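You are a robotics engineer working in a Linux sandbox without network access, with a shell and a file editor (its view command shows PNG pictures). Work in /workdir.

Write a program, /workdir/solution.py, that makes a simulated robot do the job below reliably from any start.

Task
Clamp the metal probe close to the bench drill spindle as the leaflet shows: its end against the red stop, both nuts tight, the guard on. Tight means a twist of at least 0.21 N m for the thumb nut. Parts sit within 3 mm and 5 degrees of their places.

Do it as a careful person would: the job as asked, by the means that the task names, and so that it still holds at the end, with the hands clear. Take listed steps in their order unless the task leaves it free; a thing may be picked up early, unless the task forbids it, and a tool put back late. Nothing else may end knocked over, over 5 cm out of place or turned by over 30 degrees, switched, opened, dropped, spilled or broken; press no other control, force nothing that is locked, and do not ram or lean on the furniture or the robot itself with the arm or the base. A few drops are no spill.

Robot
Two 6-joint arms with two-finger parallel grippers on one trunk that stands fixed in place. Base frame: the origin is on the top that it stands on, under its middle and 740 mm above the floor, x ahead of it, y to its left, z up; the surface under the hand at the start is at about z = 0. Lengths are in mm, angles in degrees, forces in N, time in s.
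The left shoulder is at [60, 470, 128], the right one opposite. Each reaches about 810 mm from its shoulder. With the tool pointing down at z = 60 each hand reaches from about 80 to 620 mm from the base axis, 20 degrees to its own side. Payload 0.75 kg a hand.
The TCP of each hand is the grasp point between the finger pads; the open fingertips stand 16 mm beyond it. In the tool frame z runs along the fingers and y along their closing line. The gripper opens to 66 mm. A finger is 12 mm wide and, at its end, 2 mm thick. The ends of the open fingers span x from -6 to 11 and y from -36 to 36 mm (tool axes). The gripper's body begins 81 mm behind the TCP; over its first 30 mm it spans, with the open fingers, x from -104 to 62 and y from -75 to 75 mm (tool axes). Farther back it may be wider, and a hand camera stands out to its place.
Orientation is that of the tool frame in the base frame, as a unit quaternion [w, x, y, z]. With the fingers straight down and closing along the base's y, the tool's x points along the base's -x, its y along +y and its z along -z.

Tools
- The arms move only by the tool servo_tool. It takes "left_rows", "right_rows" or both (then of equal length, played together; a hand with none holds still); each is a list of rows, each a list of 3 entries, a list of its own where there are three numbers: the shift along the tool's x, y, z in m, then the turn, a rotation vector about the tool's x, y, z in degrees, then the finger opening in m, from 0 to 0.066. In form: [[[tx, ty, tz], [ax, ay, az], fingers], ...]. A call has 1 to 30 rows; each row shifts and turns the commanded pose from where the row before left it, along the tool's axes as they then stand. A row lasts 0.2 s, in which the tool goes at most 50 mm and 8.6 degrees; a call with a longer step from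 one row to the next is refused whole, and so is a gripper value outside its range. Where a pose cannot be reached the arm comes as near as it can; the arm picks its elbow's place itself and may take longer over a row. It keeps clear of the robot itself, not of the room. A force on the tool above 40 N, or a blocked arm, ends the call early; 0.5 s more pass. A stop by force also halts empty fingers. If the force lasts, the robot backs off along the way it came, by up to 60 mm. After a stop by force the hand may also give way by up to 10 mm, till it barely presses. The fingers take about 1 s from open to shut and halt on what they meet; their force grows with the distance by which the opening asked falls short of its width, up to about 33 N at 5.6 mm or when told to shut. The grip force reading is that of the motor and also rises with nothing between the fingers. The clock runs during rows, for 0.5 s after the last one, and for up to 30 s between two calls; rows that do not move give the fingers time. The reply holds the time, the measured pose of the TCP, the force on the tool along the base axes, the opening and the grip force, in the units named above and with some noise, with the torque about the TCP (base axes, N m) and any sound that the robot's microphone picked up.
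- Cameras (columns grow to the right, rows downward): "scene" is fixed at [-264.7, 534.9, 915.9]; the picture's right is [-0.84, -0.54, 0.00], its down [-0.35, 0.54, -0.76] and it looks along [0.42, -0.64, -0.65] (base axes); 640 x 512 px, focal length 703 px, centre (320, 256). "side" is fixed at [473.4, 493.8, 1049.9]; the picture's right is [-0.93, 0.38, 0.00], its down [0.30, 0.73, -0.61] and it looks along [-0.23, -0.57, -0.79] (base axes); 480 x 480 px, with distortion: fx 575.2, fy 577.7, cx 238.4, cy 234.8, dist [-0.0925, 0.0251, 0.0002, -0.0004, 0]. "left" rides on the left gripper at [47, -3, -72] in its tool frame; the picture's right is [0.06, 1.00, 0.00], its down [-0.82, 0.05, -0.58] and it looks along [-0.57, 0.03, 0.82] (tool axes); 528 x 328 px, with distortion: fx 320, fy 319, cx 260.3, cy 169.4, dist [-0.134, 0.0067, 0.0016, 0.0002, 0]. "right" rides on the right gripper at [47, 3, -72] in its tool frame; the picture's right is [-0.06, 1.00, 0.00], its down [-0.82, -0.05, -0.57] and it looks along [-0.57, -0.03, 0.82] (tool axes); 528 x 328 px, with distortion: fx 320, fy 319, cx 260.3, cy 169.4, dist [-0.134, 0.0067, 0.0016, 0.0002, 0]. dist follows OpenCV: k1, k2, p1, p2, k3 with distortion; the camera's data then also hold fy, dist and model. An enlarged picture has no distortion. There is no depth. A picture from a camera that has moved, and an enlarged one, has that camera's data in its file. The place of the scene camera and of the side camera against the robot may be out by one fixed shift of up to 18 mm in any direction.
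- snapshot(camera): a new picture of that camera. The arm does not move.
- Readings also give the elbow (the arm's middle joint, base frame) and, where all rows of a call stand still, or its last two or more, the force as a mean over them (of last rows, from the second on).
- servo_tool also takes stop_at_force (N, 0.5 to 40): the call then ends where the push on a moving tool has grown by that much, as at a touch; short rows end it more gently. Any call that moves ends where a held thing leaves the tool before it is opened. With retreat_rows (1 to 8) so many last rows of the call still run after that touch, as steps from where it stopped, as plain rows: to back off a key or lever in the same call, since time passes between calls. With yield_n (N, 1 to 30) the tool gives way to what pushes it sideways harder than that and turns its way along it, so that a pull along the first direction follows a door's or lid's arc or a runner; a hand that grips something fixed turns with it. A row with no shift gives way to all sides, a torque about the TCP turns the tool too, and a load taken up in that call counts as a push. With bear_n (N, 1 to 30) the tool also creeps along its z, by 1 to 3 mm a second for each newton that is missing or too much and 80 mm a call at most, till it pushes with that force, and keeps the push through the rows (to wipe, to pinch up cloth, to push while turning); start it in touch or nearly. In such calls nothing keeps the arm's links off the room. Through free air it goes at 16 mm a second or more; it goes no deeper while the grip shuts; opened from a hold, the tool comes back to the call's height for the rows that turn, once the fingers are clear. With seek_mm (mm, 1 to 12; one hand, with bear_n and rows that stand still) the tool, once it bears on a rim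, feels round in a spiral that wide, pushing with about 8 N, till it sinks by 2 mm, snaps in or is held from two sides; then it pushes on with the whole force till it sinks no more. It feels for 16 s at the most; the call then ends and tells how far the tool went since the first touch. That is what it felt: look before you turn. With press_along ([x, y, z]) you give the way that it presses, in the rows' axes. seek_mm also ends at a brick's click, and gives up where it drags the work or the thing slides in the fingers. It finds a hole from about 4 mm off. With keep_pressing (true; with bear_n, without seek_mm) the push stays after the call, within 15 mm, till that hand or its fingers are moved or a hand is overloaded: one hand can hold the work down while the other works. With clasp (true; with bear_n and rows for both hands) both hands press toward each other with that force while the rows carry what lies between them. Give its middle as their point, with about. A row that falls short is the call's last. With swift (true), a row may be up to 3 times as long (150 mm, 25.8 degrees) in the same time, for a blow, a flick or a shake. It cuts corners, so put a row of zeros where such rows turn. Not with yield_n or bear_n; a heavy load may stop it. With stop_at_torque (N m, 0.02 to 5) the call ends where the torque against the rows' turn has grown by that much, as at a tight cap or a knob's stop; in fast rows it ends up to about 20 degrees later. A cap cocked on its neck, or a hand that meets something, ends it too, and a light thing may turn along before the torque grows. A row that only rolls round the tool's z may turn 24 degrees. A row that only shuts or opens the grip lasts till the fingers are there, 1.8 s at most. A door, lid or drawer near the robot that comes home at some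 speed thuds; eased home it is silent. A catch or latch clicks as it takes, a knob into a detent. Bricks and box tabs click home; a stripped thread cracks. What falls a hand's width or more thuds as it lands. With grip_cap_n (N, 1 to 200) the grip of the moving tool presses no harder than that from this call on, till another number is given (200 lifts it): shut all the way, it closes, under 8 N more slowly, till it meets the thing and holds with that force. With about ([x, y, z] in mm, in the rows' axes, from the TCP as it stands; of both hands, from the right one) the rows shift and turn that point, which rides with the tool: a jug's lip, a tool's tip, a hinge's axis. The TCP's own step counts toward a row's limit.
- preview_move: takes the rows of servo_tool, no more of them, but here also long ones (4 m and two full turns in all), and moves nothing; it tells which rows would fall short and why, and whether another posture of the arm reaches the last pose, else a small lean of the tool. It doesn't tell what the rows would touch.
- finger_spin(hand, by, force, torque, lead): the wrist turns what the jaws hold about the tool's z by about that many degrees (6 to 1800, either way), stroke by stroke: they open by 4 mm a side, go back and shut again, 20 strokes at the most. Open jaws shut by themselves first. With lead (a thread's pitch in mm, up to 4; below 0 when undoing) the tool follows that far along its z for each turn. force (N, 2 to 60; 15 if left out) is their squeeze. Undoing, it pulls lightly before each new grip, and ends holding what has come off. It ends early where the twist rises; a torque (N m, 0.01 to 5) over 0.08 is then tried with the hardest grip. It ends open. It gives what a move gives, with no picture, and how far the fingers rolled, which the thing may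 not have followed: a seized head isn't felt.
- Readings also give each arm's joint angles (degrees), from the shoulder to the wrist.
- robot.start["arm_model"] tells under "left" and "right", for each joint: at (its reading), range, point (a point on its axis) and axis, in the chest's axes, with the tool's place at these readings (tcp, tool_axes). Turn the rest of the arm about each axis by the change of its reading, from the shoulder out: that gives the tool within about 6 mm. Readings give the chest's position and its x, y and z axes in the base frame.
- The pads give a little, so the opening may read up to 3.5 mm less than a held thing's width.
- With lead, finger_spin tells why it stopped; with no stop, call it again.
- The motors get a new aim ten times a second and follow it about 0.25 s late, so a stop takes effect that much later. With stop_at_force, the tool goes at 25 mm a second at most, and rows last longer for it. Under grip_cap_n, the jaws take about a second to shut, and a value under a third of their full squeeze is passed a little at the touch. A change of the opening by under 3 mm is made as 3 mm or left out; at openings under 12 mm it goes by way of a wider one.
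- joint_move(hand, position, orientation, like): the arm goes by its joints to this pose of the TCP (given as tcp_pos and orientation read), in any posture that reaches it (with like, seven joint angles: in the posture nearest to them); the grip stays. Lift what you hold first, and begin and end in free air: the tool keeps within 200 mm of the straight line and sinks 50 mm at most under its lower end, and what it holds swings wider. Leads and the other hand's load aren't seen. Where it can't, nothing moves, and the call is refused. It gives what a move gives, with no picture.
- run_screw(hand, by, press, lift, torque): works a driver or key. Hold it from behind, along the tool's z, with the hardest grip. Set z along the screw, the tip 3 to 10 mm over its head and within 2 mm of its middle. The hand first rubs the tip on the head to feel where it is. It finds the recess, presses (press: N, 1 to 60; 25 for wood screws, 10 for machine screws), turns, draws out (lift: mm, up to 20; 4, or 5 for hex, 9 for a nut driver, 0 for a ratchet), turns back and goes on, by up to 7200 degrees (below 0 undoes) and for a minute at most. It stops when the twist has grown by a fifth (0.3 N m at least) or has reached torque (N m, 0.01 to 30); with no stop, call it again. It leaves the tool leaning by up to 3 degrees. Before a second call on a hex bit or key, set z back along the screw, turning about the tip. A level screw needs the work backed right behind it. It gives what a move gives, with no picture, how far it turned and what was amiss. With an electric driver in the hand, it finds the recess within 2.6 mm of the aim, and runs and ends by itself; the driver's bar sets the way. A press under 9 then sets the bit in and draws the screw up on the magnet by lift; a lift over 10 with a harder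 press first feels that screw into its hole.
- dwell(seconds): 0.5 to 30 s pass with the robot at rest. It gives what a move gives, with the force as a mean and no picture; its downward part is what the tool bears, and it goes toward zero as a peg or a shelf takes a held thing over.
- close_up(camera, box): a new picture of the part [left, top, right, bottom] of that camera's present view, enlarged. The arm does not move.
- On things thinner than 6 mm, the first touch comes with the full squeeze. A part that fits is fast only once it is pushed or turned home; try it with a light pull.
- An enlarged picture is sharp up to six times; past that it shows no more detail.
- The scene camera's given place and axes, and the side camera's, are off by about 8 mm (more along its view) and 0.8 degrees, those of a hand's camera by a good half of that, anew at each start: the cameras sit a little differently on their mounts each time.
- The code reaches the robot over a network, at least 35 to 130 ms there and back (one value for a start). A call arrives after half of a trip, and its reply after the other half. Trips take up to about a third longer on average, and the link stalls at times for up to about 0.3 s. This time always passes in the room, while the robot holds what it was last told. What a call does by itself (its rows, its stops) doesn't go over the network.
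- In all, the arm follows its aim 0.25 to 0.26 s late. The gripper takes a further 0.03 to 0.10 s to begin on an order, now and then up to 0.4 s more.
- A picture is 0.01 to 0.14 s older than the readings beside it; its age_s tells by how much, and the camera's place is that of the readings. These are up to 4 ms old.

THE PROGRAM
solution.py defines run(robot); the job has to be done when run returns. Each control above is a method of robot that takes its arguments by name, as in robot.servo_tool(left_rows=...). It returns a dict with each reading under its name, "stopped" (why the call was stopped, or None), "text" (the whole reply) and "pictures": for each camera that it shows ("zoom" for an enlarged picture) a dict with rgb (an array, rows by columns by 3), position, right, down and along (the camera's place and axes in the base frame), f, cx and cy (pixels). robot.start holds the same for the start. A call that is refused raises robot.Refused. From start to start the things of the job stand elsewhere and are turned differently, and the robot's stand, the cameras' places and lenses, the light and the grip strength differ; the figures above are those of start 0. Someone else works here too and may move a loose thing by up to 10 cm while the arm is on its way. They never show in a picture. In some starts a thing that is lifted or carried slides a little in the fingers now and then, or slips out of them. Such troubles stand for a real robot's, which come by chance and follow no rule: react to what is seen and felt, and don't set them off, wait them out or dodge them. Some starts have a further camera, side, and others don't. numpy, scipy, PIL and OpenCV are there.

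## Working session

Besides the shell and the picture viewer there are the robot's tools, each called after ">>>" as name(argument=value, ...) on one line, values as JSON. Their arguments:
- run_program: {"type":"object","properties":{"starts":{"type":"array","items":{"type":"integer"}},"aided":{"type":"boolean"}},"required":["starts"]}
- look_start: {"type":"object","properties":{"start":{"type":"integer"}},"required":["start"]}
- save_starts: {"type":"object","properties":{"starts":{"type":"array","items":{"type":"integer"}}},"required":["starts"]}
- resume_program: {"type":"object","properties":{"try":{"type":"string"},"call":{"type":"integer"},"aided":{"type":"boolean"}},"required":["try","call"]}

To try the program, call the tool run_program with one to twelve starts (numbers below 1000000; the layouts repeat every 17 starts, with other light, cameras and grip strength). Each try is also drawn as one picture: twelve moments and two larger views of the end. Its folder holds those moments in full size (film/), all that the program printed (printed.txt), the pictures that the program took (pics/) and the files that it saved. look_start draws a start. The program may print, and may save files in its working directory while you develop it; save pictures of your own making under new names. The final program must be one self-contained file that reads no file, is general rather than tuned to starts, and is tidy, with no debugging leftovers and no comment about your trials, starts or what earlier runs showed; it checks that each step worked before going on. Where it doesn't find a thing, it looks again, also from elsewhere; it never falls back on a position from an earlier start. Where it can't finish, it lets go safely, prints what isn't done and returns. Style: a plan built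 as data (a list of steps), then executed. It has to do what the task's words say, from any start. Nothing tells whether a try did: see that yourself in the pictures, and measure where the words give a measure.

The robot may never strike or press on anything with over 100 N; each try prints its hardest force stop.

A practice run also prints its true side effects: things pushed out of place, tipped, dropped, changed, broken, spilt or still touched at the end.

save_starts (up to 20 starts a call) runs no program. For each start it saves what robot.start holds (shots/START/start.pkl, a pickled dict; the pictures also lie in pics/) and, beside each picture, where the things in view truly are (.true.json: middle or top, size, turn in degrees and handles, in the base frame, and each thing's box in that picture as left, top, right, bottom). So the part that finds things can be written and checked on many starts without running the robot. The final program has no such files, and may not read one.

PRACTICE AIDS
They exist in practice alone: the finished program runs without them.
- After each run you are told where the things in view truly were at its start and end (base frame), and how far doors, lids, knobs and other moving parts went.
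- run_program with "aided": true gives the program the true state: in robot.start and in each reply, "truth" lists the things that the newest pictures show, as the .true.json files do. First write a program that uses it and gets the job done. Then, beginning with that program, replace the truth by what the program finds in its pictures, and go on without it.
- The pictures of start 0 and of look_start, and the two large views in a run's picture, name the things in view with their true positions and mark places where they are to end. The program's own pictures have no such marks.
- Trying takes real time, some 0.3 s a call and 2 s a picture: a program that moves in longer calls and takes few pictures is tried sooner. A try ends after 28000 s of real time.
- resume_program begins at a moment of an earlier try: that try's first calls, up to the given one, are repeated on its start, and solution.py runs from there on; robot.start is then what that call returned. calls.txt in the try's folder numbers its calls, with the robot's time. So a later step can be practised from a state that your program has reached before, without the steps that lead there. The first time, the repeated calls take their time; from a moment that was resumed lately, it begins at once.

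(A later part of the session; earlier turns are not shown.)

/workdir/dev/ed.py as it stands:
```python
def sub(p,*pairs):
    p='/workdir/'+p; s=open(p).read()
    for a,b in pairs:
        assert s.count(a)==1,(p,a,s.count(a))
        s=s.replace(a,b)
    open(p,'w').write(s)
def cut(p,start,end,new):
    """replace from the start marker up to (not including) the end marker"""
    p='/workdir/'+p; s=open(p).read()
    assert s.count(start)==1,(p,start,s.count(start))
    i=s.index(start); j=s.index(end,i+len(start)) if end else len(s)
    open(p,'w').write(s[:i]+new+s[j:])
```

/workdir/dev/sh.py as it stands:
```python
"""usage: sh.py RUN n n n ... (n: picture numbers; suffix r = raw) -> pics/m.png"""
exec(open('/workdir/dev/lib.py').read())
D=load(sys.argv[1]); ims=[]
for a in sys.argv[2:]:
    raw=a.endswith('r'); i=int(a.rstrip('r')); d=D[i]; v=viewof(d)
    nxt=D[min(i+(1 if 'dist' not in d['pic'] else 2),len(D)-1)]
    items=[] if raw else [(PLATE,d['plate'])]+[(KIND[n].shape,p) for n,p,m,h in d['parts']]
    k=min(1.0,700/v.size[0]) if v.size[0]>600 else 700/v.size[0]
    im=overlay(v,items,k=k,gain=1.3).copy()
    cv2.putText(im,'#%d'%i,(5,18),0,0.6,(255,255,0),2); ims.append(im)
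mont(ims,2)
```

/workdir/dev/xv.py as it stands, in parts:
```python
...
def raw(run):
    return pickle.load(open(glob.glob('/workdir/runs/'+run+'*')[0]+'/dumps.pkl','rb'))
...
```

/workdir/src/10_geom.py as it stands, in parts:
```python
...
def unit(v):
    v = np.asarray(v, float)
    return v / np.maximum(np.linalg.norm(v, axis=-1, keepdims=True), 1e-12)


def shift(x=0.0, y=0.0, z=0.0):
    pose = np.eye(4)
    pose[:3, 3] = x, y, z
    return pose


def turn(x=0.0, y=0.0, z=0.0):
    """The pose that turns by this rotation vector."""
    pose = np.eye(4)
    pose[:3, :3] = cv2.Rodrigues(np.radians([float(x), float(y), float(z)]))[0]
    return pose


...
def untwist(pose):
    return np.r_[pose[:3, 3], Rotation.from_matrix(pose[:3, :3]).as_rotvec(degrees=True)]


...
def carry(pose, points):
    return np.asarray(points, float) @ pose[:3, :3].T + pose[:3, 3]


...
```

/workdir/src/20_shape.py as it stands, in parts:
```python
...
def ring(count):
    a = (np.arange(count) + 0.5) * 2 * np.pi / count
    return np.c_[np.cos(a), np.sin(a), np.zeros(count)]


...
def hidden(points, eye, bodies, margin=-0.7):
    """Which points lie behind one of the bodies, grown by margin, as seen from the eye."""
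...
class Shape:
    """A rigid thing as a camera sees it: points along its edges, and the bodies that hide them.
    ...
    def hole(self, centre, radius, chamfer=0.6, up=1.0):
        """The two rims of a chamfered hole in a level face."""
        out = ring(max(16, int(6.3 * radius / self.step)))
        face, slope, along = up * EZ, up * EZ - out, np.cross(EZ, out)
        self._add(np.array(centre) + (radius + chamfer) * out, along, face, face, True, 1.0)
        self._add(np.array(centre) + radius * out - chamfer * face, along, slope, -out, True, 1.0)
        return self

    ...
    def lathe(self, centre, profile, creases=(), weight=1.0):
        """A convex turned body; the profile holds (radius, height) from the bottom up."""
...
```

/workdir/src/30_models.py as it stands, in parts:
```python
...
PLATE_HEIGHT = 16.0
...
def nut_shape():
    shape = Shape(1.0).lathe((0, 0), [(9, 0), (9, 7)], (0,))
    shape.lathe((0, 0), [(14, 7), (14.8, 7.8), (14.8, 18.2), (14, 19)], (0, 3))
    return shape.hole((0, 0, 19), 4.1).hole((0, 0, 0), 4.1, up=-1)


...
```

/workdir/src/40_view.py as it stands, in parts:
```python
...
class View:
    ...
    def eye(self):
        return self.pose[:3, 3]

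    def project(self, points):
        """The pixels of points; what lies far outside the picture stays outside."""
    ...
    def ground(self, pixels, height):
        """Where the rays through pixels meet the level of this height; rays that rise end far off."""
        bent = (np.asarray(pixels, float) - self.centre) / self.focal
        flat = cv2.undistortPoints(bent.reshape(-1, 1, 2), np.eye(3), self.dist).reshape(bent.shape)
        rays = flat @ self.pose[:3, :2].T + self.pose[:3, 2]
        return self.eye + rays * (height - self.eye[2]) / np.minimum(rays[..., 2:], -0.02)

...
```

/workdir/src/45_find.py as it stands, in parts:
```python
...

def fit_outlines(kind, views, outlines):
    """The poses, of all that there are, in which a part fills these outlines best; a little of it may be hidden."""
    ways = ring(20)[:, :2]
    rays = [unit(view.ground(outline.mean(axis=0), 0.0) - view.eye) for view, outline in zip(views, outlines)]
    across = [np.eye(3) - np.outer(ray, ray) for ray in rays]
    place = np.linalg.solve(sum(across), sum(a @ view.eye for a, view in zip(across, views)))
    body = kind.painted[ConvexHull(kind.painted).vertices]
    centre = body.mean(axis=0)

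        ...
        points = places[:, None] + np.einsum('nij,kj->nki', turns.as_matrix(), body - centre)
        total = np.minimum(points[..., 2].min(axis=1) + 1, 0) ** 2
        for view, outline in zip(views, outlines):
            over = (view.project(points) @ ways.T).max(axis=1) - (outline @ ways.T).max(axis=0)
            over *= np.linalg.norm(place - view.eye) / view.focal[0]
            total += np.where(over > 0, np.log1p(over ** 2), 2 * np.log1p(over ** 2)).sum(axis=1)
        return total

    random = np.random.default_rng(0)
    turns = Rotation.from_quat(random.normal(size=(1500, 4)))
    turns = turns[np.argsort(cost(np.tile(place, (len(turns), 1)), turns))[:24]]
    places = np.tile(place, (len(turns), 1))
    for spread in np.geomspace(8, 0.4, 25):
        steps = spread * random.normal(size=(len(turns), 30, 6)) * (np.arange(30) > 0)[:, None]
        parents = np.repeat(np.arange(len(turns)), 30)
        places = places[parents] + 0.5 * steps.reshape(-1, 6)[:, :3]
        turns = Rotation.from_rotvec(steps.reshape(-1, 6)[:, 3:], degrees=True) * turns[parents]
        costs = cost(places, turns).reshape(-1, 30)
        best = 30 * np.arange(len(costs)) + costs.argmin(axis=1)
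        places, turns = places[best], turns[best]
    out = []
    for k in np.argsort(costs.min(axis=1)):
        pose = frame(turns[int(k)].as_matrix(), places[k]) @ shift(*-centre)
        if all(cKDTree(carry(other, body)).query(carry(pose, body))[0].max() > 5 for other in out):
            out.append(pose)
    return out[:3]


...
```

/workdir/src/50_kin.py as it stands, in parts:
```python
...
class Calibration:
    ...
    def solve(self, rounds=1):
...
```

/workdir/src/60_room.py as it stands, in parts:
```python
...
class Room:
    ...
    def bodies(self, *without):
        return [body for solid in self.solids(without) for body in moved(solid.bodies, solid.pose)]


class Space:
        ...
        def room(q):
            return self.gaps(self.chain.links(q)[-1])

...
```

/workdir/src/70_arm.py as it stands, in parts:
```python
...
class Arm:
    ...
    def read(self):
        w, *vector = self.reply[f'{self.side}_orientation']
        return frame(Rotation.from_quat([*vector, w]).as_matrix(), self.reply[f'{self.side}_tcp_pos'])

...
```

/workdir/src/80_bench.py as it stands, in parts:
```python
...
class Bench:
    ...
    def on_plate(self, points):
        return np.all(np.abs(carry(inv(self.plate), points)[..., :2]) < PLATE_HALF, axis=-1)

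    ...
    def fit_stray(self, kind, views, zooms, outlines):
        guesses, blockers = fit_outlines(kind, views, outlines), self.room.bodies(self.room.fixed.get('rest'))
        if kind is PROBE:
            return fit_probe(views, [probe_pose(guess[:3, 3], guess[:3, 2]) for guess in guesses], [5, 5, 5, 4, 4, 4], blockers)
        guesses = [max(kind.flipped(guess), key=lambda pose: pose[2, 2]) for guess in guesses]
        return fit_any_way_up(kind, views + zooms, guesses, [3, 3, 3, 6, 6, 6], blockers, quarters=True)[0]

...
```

View /workdir/pics/m.png

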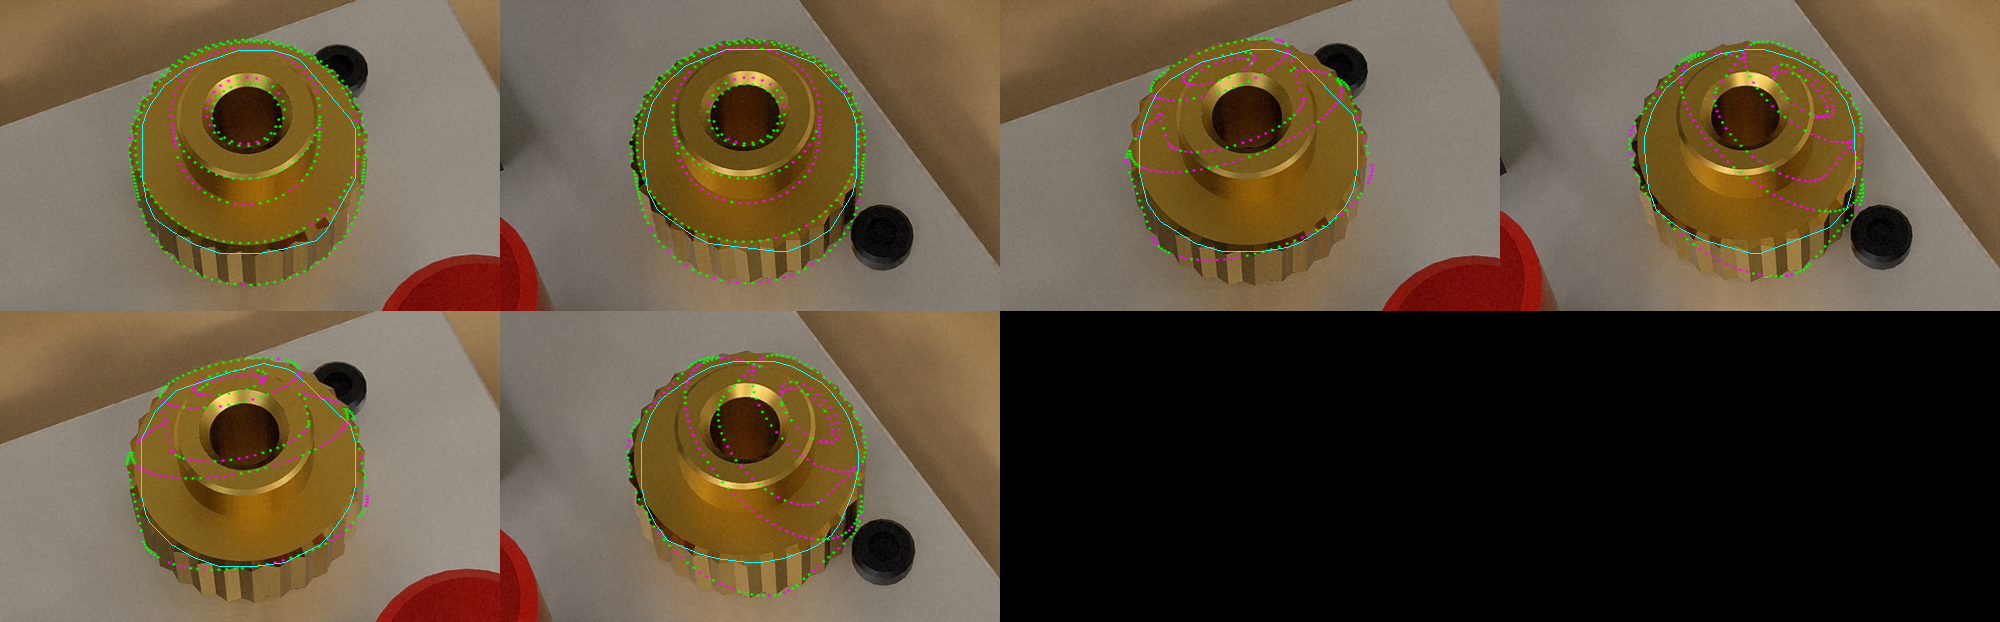

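```bash
cd /workdir; cat > /tmp/e.py <<'E'
exec(open('/workdir/dev/ed.py').read())
sub('src/30_models.py',("""    shape = Shape(1.0).lathe((0, 0), [(9, 0), (9, 7)], (0,))
""","""    shape = Shape(1.0).lathe((0, 0), [(8.0, 0), (8.6, 0.6), (8.6, 7)], (0, 1))
"""),(".hole((0, 0, 0), 4.1, up=-1)",".hole((0, 0, 0), 4.1, 1.1, -1)"))
cut('src/45_find.py','def fit_outlines(','    random = np.random.default_rng(0)','''def fit_outlines(kind, views, outlines, level):
    """The poses in which a part fills these outlines best, though a little of it be hidden.

    They are the best of all that there are, and the best of each way to lie flat on this level.
    """
    ways = ring(20)[:, :2]
    rays = [unit(view.ground(outline.mean(axis=0), 0.0) - view.eye) for view, outline in zip(views, outlines)]
    across = [np.eye(3) - np.outer(ray, ray) for ray in rays]
    place = np.linalg.solve(sum(across), sum(a @ view.eye for a, view in zip(across, views)))
    body = kind.painted[ConvexHull(kind.painted).vertices]
    centre = body.mean(axis=0)

    def cost(places, turns):
        points = places[:, None] + np.einsum('nij,kj->nki', turns.as_matrix(), body - centre)
        total = np.minimum(points[..., 2].min(axis=1) + 1, 0) ** 2
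        for view, outline in zip(views, outlines):
            over = (view.project(points) @ ways.T).max(axis=1) - (outline @ ways.T).max(axis=0)
            over *= np.linalg.norm(place - view.eye) / view.focal[0]
            total += np.where(over > 0, np.log1p(over ** 2), 2 * np.log1p(over ** 2)).sum(axis=1)
        return total

    flat = []
    for rest in kind.rests:
        poses = np.array([shift(*place[:2] + (x, y), level) @ turn(z=yaw) @ shift(*-carry(rest, centre)[:2]) @ rest
                          for x, y in itertools.product((-3, 0, 3), repeat=2) for yaw in range(0, 360, 6)])
        flat.append(poses[cost(poses[:, :3] @ [*centre, 1], Rotation.from_matrix(poses[:, :3, :3])).argmin()])
''')
sub('src/45_find.py',("    return out[:3]\n","    return out[:3] + flat\n"))
sub('src/80_bench.py',("""        guesses, blockers = fit_outlines(kind, views, outlines), self.room.bodies(self.room.fixed.get('rest'))
""","""        level = PLATE_HEIGHT * self.on_plate(views[0].ground(outlines[0].mean(axis=0), PLATE_HEIGHT))
        guesses, blockers = fit_outlines(kind, views, outlines, level), self.room.bodies(self.room.fixed.get('rest'))
"""))
E
python3 /tmp/e.py; time python3 dev/xv.py 015_start102 191,thumb_nut,372,-316 197,thumb_nut,372,-316 204,thumb_nut,372,-316 015_start104 636,collar,346,-341 663,collar,346,-341 669,collar,346,-341
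```

```text
015_start102 191 thumb nut [ 372.3  -318.45   25.74] [ 0. -0. -1.] 0.6
015_start102 197 thumb nut [ 372.19 -318.64   26.23] [-0.  0. -1.] 0.6
015_start102 204 thumb nut [ 372.33 -318.66   25.46] [ 0.  0. -1.] 0.61
015_start104 636 collar [ 347.27 -341.63   21.17] [ 0.03 -0.03  1.  ] 0.59
015_start104 663 collar [ 347.22 -341.56   21.51] [ 0.   -0.01  1.  ] 0.63
015_start104 669 collar [ 347.34 -341.64   21.54] [-0.01 -0.    1.  ] 0.63
real	0m49.948s
user	0m37.646s
sys	0m0.456s
```

View /workdir/pics/m.png

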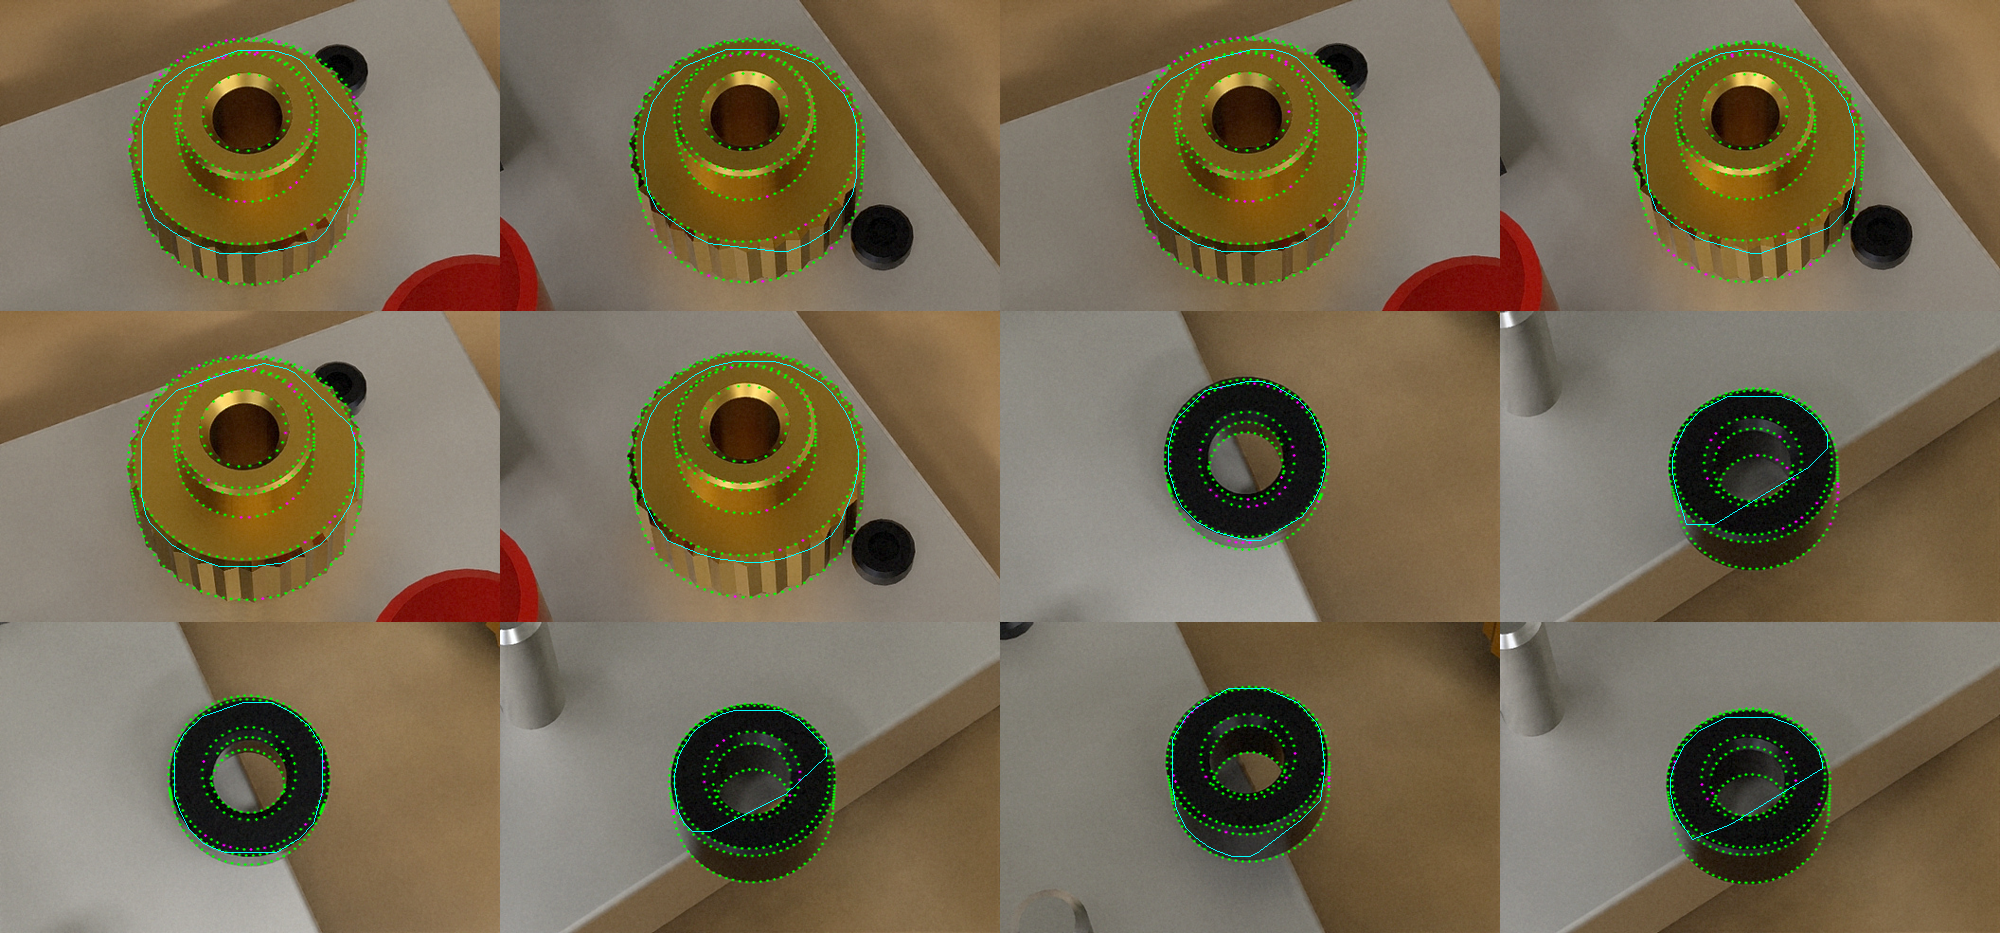

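```bash
cd /workdir; cat > /tmp/e.py <<'E'
exec(open('/workdir/dev/ed.py').read())
sub('src/45_find.py',("def fit_outlines(kind, views, outlines, level):","def fit_outlines(kind, views, outlines):"),
("to lie flat on this level.","to lie flat."),
("""                          for x, y in itertools.product((-3, 0, 3), repeat=2) for yaw in range(0, 360, 6)])
""","""                          for x, y, level, yaw in itertools.product((-2, 2), (-2, 2), (0, PLATE_HEIGHT), range(0, 360, 6))])
"""))
sub('src/80_bench.py',("""        level = PLATE_HEIGHT * self.on_plate(views[0].ground(outlines[0].mean(axis=0), PLATE_HEIGHT))
        guesses, blockers = fit_outlines(kind, views, outlines, level),""","""        guesses, blockers = fit_outlines(kind, views, outlines),"""))
E
python3 /tmp/e.py; awk '/===== Fit the guard/{f=1} f' runs/015_start102/printed.txt | grep -vE "far off|plate \[|strays" | sed 's/np.float64//g' | grep -v "found \[\]" | cut -c1-200 | head -70
```

```text
===== Fit the guard
detour [443.09  11.9   27.88] (-30, 6.0, 44, 0.0) -30 [ 120. -100.    0.    0.    0.   30.]
      #724       #725   measure [443.76  11.5   -0.6   -0.5   -0.82  39.26] 0.62 0.6 
  settle 0 [-2.66  1.9   0.67] 0.55 [-0.15  0.39 -0.71 -0.04 -0.12  0.07]
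  settle 1 [ 0.43  0.18 -0.85] 0.25 [-0.38  0.69 -1.23  0.11  0.3  -0.46]
      #726       #727   measure [443.8   11.36  -0.1   -0.45  -0.85  39.22] 0.63 0.5 
  at grasp [ 1.9  -0.42  1.17 -0.07  0.02 -0.46] [444.71   8.06  31.04] -2.0
  gripped 1.9 31.3 [ 1.23 -0.16  1.54  0.18  0.01 -0.4 ]
      #728       #729   held [-0.7   2.02  1.55 -0.88  0.34  0.22] 0.58 width 1.9
DROPPED guard [326.28  20.65  78.8 ]
Fit the guard: the guard slipped out of the fingers
      #741   examined [229.3  166.02  40.91] [ 0.32 -0.69  0.65] 0.19
  found [('thumb nut', [358.0, -13.0, 15.0], 89, (0.86))]
  found [('thumb nut', [392.0, -19.0, 15.0], 89, (0.83))]
      #751   examined [258.5  163.79  33.61] [-0.57 -0.76  0.32] 0.23
      #756   examined [248.82 160.3   44.46] [-0.19 -0.69  0.7 ] 0.17
  gone thumb nut [392.37 -19.31  14.6 ]
  gone thumb nut [358.21 -12.94  14.73]
      #783   examined [242.7  173.31  43.01] [-0.04  0.66  0.75] 0.2
      #791   examined [ 357.11 -306.27   33.98] [-0.4   0.91  0.03] 0.26
  found [('thumb nut', [359.0, -13.0, 14.0], 91, (0.78))]
  gone thumb nut [359.24 -13.17  14.11]
      #820   examined [224.3  150.66  26.65] [ 0.76 -0.64  0.04] 0.2
      #826   examined [ 364.01 -292.75   27.21] [ 0.53 -0.84 -0.12] 0.25
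      #858   examined [223.48 154.28  25.84] [-0.73  0.69  0.04] 0.19
      #867   examined [ 352.36 -300.63   27.13] [-0.33  0.92 -0.2 ] 0.28
  found [('guard', [382.0, -11.0, 29.0], 1, (0.67))]
      #880       #881       #882       #883       #884 AGAIN guard [([382.0, -11.0, 29.0], [0.02, 0.0, 1.0])] TRUE [([370.0, -29.0, 6.0], 98)]
detour [382.26 -10.57  29.49] (20, 6.0, 0, 0.0) 20 [ 120. -100.    0.    0.    0.   30.]
      #885       #886   measure [377.82 -12.33  14.84 137.78 114.76  -1.11] 0.73 43.9 FLIPPED
Fit the guard: the guard lies the other way round
      #897   examined [262.07 157.9   20.93] [ 0.69  0.64 -0.33] 0.21
  found [('thumb nut', [361.0, -13.0, 15.0], 89, (0.87))]
      #911   examined [264.08 147.78  18.89] [-0.61 -0.65 -0.45] 0.21
      #934   examined [ 374.07 -295.74   36.99] [-0.34  0.92  0.17] 0.26
      #939   examined [239.95 175.72  42.52] [ 0.09 -0.68  0.73] 0.19
  gone thumb nut [360.72 -13.4   14.75]
  found [('guard', [381.0, 7.0, 7.0], 96, (0.65))]
      #951       #952       #953       #954       #955 AGAIN guard [([381.0, 7.0, 7.0], [-0.99, -0.0, -0.11])] TRUE [([370.0, -29.0, 6.0], 98)]
Fit the guard: there is no way to hold the guard
      #966   examined [234.03 165.15  47.19] [-0.18  0.7   0.69] 0.2
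      #994   examined [245.05 157.37  50.08] [-0.21 -0.69  0.69] 0.19
      #1007   examined [246.9  159.61  46.32] [0.25 0.7  0.67] 0.19
      #1020   examined [ 369.68 -336.13   32.33] [-0.47 -0.88 -0.09] 0.28
  found [('guard', [380.0, 7.0, 6.0], 96, (0.63))]
      #1032       #1033       #1034       #1035       #1036 AGAIN guard [([380.0, 7.0, 6.0], [-0.99, 0.01, -0.1])] TRUE [([370.0, -29.0, 6.0], 98)]
Fit the guard: there is no way to hold the guard
      #1047   examined [248.46 164.13  43.02] [-0.09 -0.71  0.7 ] 0.18
  found [('thumb nut', [392.0, -19.0, 15.0], 89, (0.87))]
  gone thumb nut [392.17 -19.23  14.57]
      #1081   examined [222.36 157.96  22.61] [-0.67  0.74 -0.05] 0.18
      #1094   examined [240.4  173.62  45.  ] [ 0.09 -0.69  0.72] 0.19
      #1107   examined [ 355.82 -305.15   35.16] [ 0.43 -0.9   0.08] 0.26
  found [('guard', [379.0, -12.0, 29.0], 2, (0.66))]
      #1113       #1114       #1115       #1116       #1117 AGAIN guard [([379.0, -12.0, 29.0], [0.03, -0.0, 1.0])] TRUE [([370.0, -29.0, 6.0], 98)]
Fit the guard: there is no way to hold the guard
detour [378.81 -12.02  29.46] (50, 6.0, 0, 0.0) 50 [ 120. -100.    0.    0.    0.   30.]
      #1118       #1119   measure [378.46 -12.83  14.15 137.25 114.28  -0.7 ] 0.48 44.3 FLIPPED
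Fit the guard: the guard lies the other way round
FAILED Fit the guard the guard lies the other way round

===== state 99 call 2437 clock 5405.2 real 8679 cpu 1469
doubts []

                                                                                                                                                                                                        
```

```bash
cd /workdir; python3 dev/sh.py 015_start102 879r 880r 882r 885r 886r 950r; python3 - <<'E'
exec(open('/workdir/dev/xv.py').read().split("if __name__")[0])
D=raw('015_start102')
for i in range(878,886): print(i,D[i]['pose'][:3,3].round(),[(n,p[:3,3].round()) for n,p,m,h in D[i]['parts'] if not m])
print({k:untwist(v).round() for k,v in D[880]['fixed'].items()})
E
```

```text
878 [ -92. -180.  290.] []
879 [257.  35. 191.] []
880 [257.  35. 191.] []
881 [254.  36. 191.] []
882 [253.  36. 187.] []
883 [252.  36. 185.] []
884 [252.  36. 187.] []
885 [379. -10. 191.] [('guard', array([382., -11.,   0.]))]
{'foot': array([  60., -470.,    0.,    0.,    0.,    0.]), 'mast': array([0., 0., 0., 0., 0., 0.]), 'plate': array([ 329., -217.,   16.,    0.,    0.,   -1.]), 'drill': array([ 329., -217.,   16.,    0.,    0.,   -1.]), 'leaflet': array([ 481., -301.,   -0.,    0.,    0.,    0.]), 'neighbours': array([0., 0., 0., 0., 0., 0.]), 'rest': array([ 196., -219.,   26.,   90.,    5.,    5.])}
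```

View /workdir/pics/m.png

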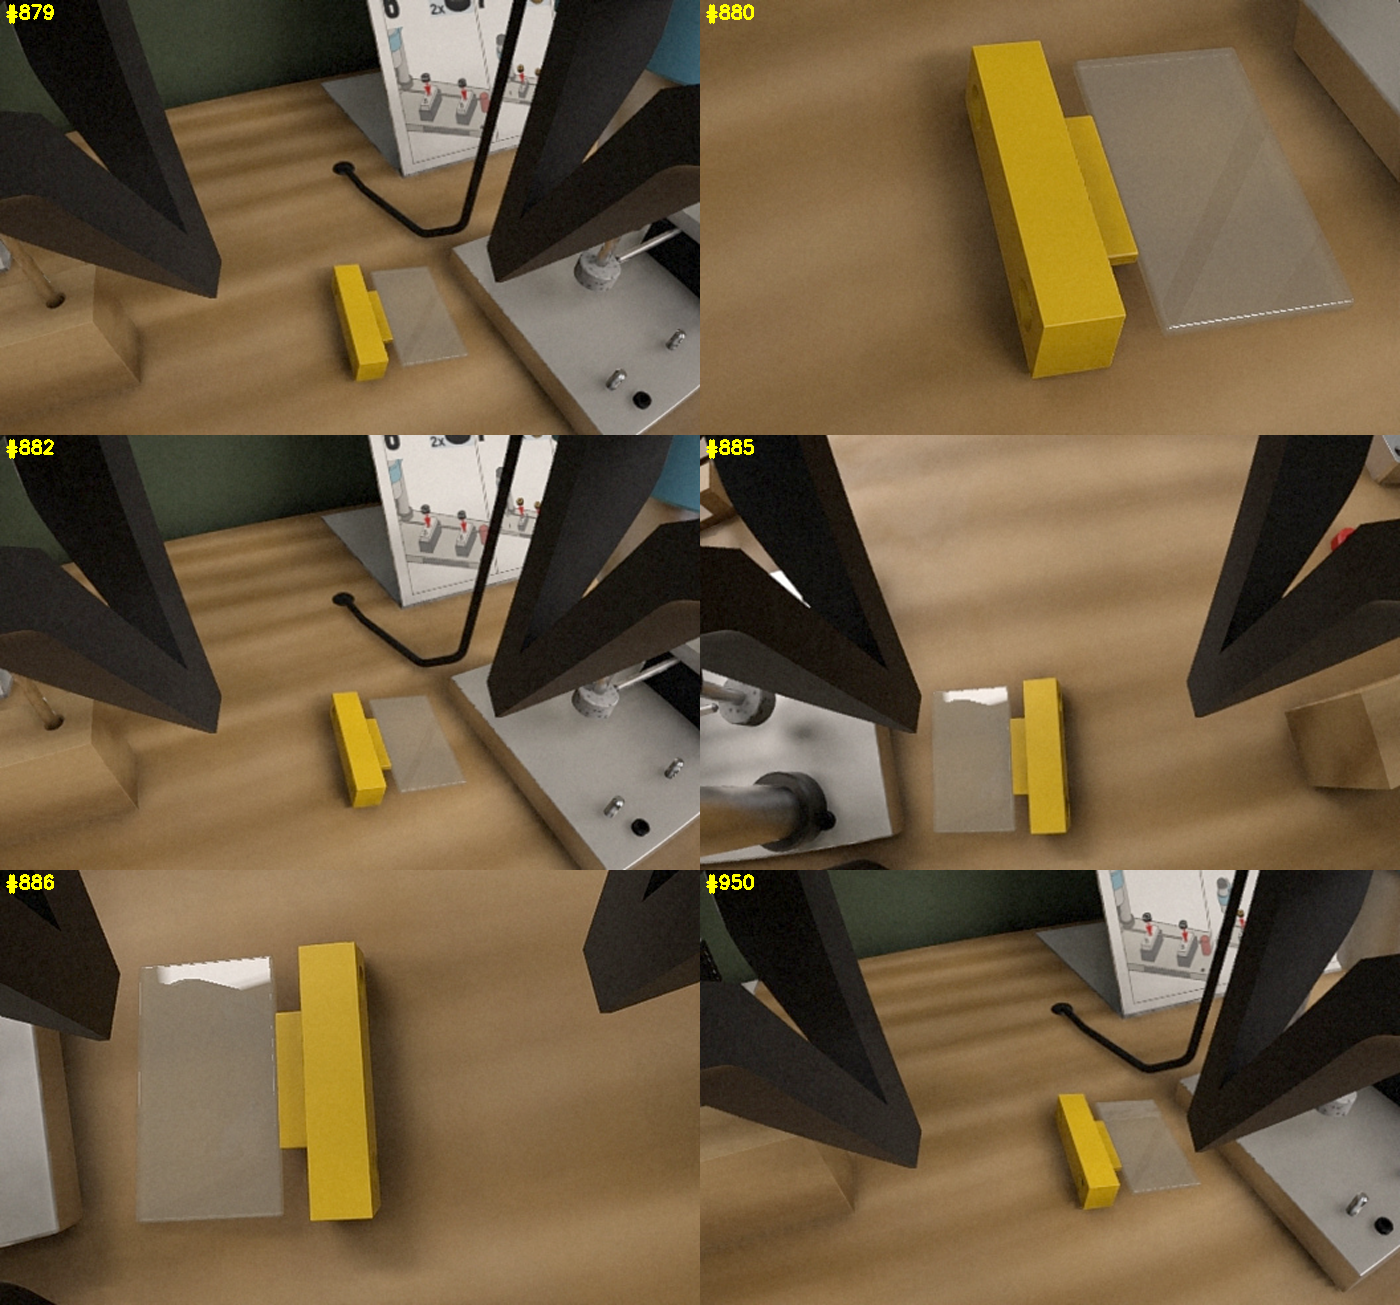

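```bash
cd /workdir; for s in 104 111 107 113; do echo "=========== $s"; awk '/===== Lay the probe/{f=1} /===== Fit the strap by the drill/{f=0} f' runs/015_start$s/printed.txt | grep -vE "far off|plate \[|strays|settle" | sed 's/np.float64//g' | grep -v "found \[\]" | awk '!/found/ || /probe/' | cut -c1-170 | head -32; done
```

```text
=========== 104
===== Lay the probe in
direct [ 206.15 -237.53   25.84] 10 0.0
      #584       #585   ranged [ 206.72 -238.39   26.78] 0.1 0.7
      #586       #587   measure [ 206.9  -238.33   26.25    7.31 -123.8  -123.79] 0.71 0.4 
  at grasp [ 1.03 -0.99 -0.32 -0.06  0.05  0.35] [ 206.5  -226.84   17.89] 0.5
  gripped 2.5 33.4 [ 1.12 -1.18 -0.1  -0.05  0.05  0.36]
      #588       #589   slide -0.6
  held [ 0.76 -0.   -0.51  0.   -0.23  0.  ] 0.55 width 2.5
      #590       #591   slide -0.0
  held [-1.11  0.   -0.01  0.    0.85 -0.01] 0.55 width 2.5
DROPPED probe [ 329.39 -210.27   62.75]
Lay the probe in: the probe slipped out of the fingers
FAILED Lay the probe in 

===== state 4 call 1322 clock 3422.5 real 4961 cpu 832
=========== 111
===== Lay the probe in
direct [ 223.37 -179.56   25.68] 10 0.0
      #106       #107   ranged [ 223.5  -178.11   26.32] 0.6 0.65
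      #108       #109   measure [ 223.67 -178.97   26.24   89.96   -3.17   -3.17] 0.76 0.4 
  at grasp [-0.2   0.44 -0.26 -0.1  -0.04  0.27] [ 223.27 -191.67   17.59] 0.2
  gripped 2.5 33.3 [-0.39 -0.28  0.8  -0.01  0.17 -0.2 ]
      #110       #111   slide -1.9
  held [-0.04 -0.   -1.9   0.    0.06  0.  ] 0.67 width 2.5
      #112       #113   slide 0.1
  held [-0.06 -0.    0.1   0.    0.1  -0.  ] 0.81 width 2.5
DROPPED probe [ 346.33 -215.85   60.18]
Lay the probe in: the probe slipped out of the fingers
      #114       #115   result [ 0.52  0.    0.   -0.   -0.05  0.  ] 0.77 end -2.3000000000000984 stop [-0.47 -0.45 -0.01] 0.64
      #116       #117       #118   result [ 0.44 -0.   -0.    0.   -0.    0.  ] 0.77 end -2.3000000000000984 stop [-0.23 -0.34 -0.  ] 0.63
      #119       #120       #121   result [ 0.59 -0.    0.    0.   -0.03  0.  ] 0.7 end -2.2000000000000988 stop [-0.14 -0.76 -0.01] 0.61
  gone strap [ 202.92 -307.41    3.99]
      #216   examined [ 116.41 -569.53    1.4 ] [-0.    1.   -0.01] 0.23
  gone strap [ 182.02 -559.21    9.71]
      #242   examined [ 132.72 -551.87  -10.31] [0.   1.   0.01] 0.23
      #319   examined [ 117.32 -568.58   -4.38] [ 0.    1.   -0.01] 0.18
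AGAIN probe [] TRUE [([330.0, -220.0, 40.0], 32)]
      #385   examined [ 123.41 -554.2    18.26] [-0.01  0.99 -0.14] 0.18
      #406   examined [ 109.33 -376.78   25.45] [0.   0.95 0.32] 0.21
      #415   examined [ 115.86 -578.51   -4.24] [0.   1.   0.01] 0.32
  gone strap [ 177.36 -560.77    9.78]
  gone strap [ 266.05 -567.36    9.8 ]
      #423   examined [ 129.7  -556.29    9.52] [-0.    1.   -0.05] 0.22
      #453   examined [ 262.19 -249.48   55.02] [0.02 0.87 0.49] 0.5
direct [ 262.19 -249.48   55.02] 10 0.0
      #454       #455   ranged [ 279.1  -219.49   13.06] -0.6 0.75
Lay the probe in: the probe lies otherwise than it seemed to
      #565   examined [ 128.57 -541.21   29.23] [-0.    0.99  0.12] 0.17
=========== 107
===== Lay the probe in
direct [ 187.24 -197.9    25.7 ] 10 0.0
      #106       #107   ranged [ 187.81 -201.27   27.28] 0.0 0.68
      #108       #109   measure [ 187.48 -200.84   26.24   89.91    4.69    4.69] 0.72 0.3 
  at grasp [ 0.98  0.81  1.17 -0.08  0.03  0.43] [ 185.45 -189.73   16.4 ] 0.9
  gripped 2.6 27.5 [1.09 0.35 1.52 0.06 0.2  0.45]
      #110       #111   slide -0.2
  held [ 0.09 -0.01 -0.19  0.01 -0.28 -0.  ] 0.7 width 2.6
DROPPED probe [ 208.11 -237.55   90.83]
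Lay the probe in: the probe slipped out of the fingers
      #116   examined [ 192.31 -235.58   12.26] [0.   1.   0.08] 0.65
AGAIN probe [([192.0, -236.0, 12.0], [0.0, 1.0, 0.08])] TRUE [([193.0, -240.0, 12.0], 117)]
  found [('thumb nut', [345.0, -434.0, 9.0], 0, (1.25)), ('collar', [256.0, -388.0, 4.0], 0, (1.25)), ('thumb nut', [409.0, -399.0, 9.0], 1, (1.08)), ('probe', [197.0, -2
AGAIN probe [([197.0, -237.0, 27.0], [-0.0, 1.0, 0.0])] TRUE [([193.0, -240.0, 12.0], 117)]
Lay the probe in: there is no way to hold the probe
direct [ 197.18 -236.68   26.59] 10 6.0
      #118       #119   ranged [ 200.3  -232.72    3.2 ] 4.4 0.61
Lay the probe in: the probe lies otherwise than it seemed to
  found [('probe', [197.0, -235.0, 26.0], 90, (0.82))]
AGAIN probe [([197.0, -235.0, 26.0], [0.0, 1.0, -0.0])] TRUE [([193.0, -240.0, 12.0], 117)]
Lay the probe in: there is no way to hold the probe
direct [ 196.89 -234.7    26.13] -5 6.0
      #122       #123   ranged [ 200.39 -233.45   12.25] 6.2 0.47
Lay the probe in: the probe lies otherwise than it seemed to
  found [('thumb nut', [345.0, -434.0, 9.0], 1, (1.22)), ('thumb nut', [409.0, -399.0, 9.0], 1, (1.13)), ('collar', [255.0, -388.0, 4.0], 0, (0.95)), ('probe', [197.0, -2
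AGAIN probe [([197.0, -235.0, 26.0], [0.0, 1.0, -0.0])] TRUE [([193.0, -240.0, 12.0], 117)]
Lay the probe in: there is no way to hold the probe
FAILED Lay the probe in there is no way to hold the probe

===== state 4 call 295 clock 494.7 real 978 cpu 85
=========== 113
===== Lay the probe in
direct [ 140.94 -231.59   25.86] 10 0.0
      #90       #91   ranged [ 141.64 -231.84   25.43] 0.0 0.68
      #92       #93   measure [ 141.74 -232.97   26.25   89.76   -7.71   -7.71] 0.69 0.7 
  at grasp [-0.01 -0.74 -0.16 -0.04  0.03 -0.15] [ 144.59 -220.81   17.55] 0.9
  gripped 2.6 28.2 [ 0.08 -0.58  0.68  0.02 -0.22 -0.15]
      #94       #95   slide -0.9
  held [-0.5  -0.   -0.81  0.01 -0.36  0.  ] 0.52 width 2.6
DROPPED probe [ 244.78 -340.47   87.71]
Lay the probe in: the probe slipped out of the fingers
      #100   examined [ 276.53 -338.29   28.85] [-0.02  0.94  0.33] 0.27
      #117   examined [ 305.15 -322.76   30.62] [ 0.01  0.94 -0.35] 0.32
      #123   examined [ 285.53 -346.18   55.74] [-0.01  0.69  0.72] 0.42
      #128   examined [ 288.19 -346.29   60.58] [ 0.02  0.74 -0.67] 0.28
      #143   examined [ 319.81 -320.2    20.82] [ 0.    1.   -0.04] 0.26
      #166   examined [ 265.4  -345.01   37.81] [ 0.    0.96 -0.27] 0.29
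      #171   examined [ 247.35 -337.95    5.44] [ 0.    1.   -0.01] 0.53
AGAIN probe [([247.0, -338.0, 5.0], [0.0, 1.0, -0.01])] TRUE [([256.0, -342.0, 18.0], 8)]
direct [ 247.35 -337.95    5.44] -5 6.0
      #172       #173   ranged [ 245.04 -345.89   17.64] -0.4 0.47
      #174       #175   measure [ 241.66 -346.83   17.65   78.12  -54.07  -53.74] 0.42 3.5 
Lay the probe in: the probe has moved
direct [ 241.66 -346.83   17.65] -15 0.0
      #176       #177   ranged [ 245.23 -345.55   21.11] -3.5 0.43
  ranged [ 253.08 -342.32   16.99] 2.1 0.44
      #185   examined [ 280.72 -339.66   41.03] [ 0.01  0.92 -0.39] 0.3
      #192   examined [ 333.1  -306.66   20.15] [-0.    0.98  0.22] 0.29
      #204   examined [ 299.94 -325.88   30.55] [0.   0.93 0.37] 0.3
      #210   examined [ 287.38 -343.31   54.07] [-0.01  0.83  0.56] 0.27
      #221   examined [ 277.08 -338.79   32.26] [ 0.02  0.93 -0.36] 0.21
      #238   examined [ 295.47 -338.63   51.28] [-0.01  0.83  0.56] 0.29
      #283   examined [ 305.06 -320.6    20.61] [0.   0.99 0.13] 0.38
```

```bash
cd /workdir; python3 dev/sh.py 015_start107 113r 115r 118r 119r; cp pics/m.png pics/m1.png; python3 dev/sh.py 015_start113 97r 99r 168r 170r 172r 173r
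```

```text
(no output)
```

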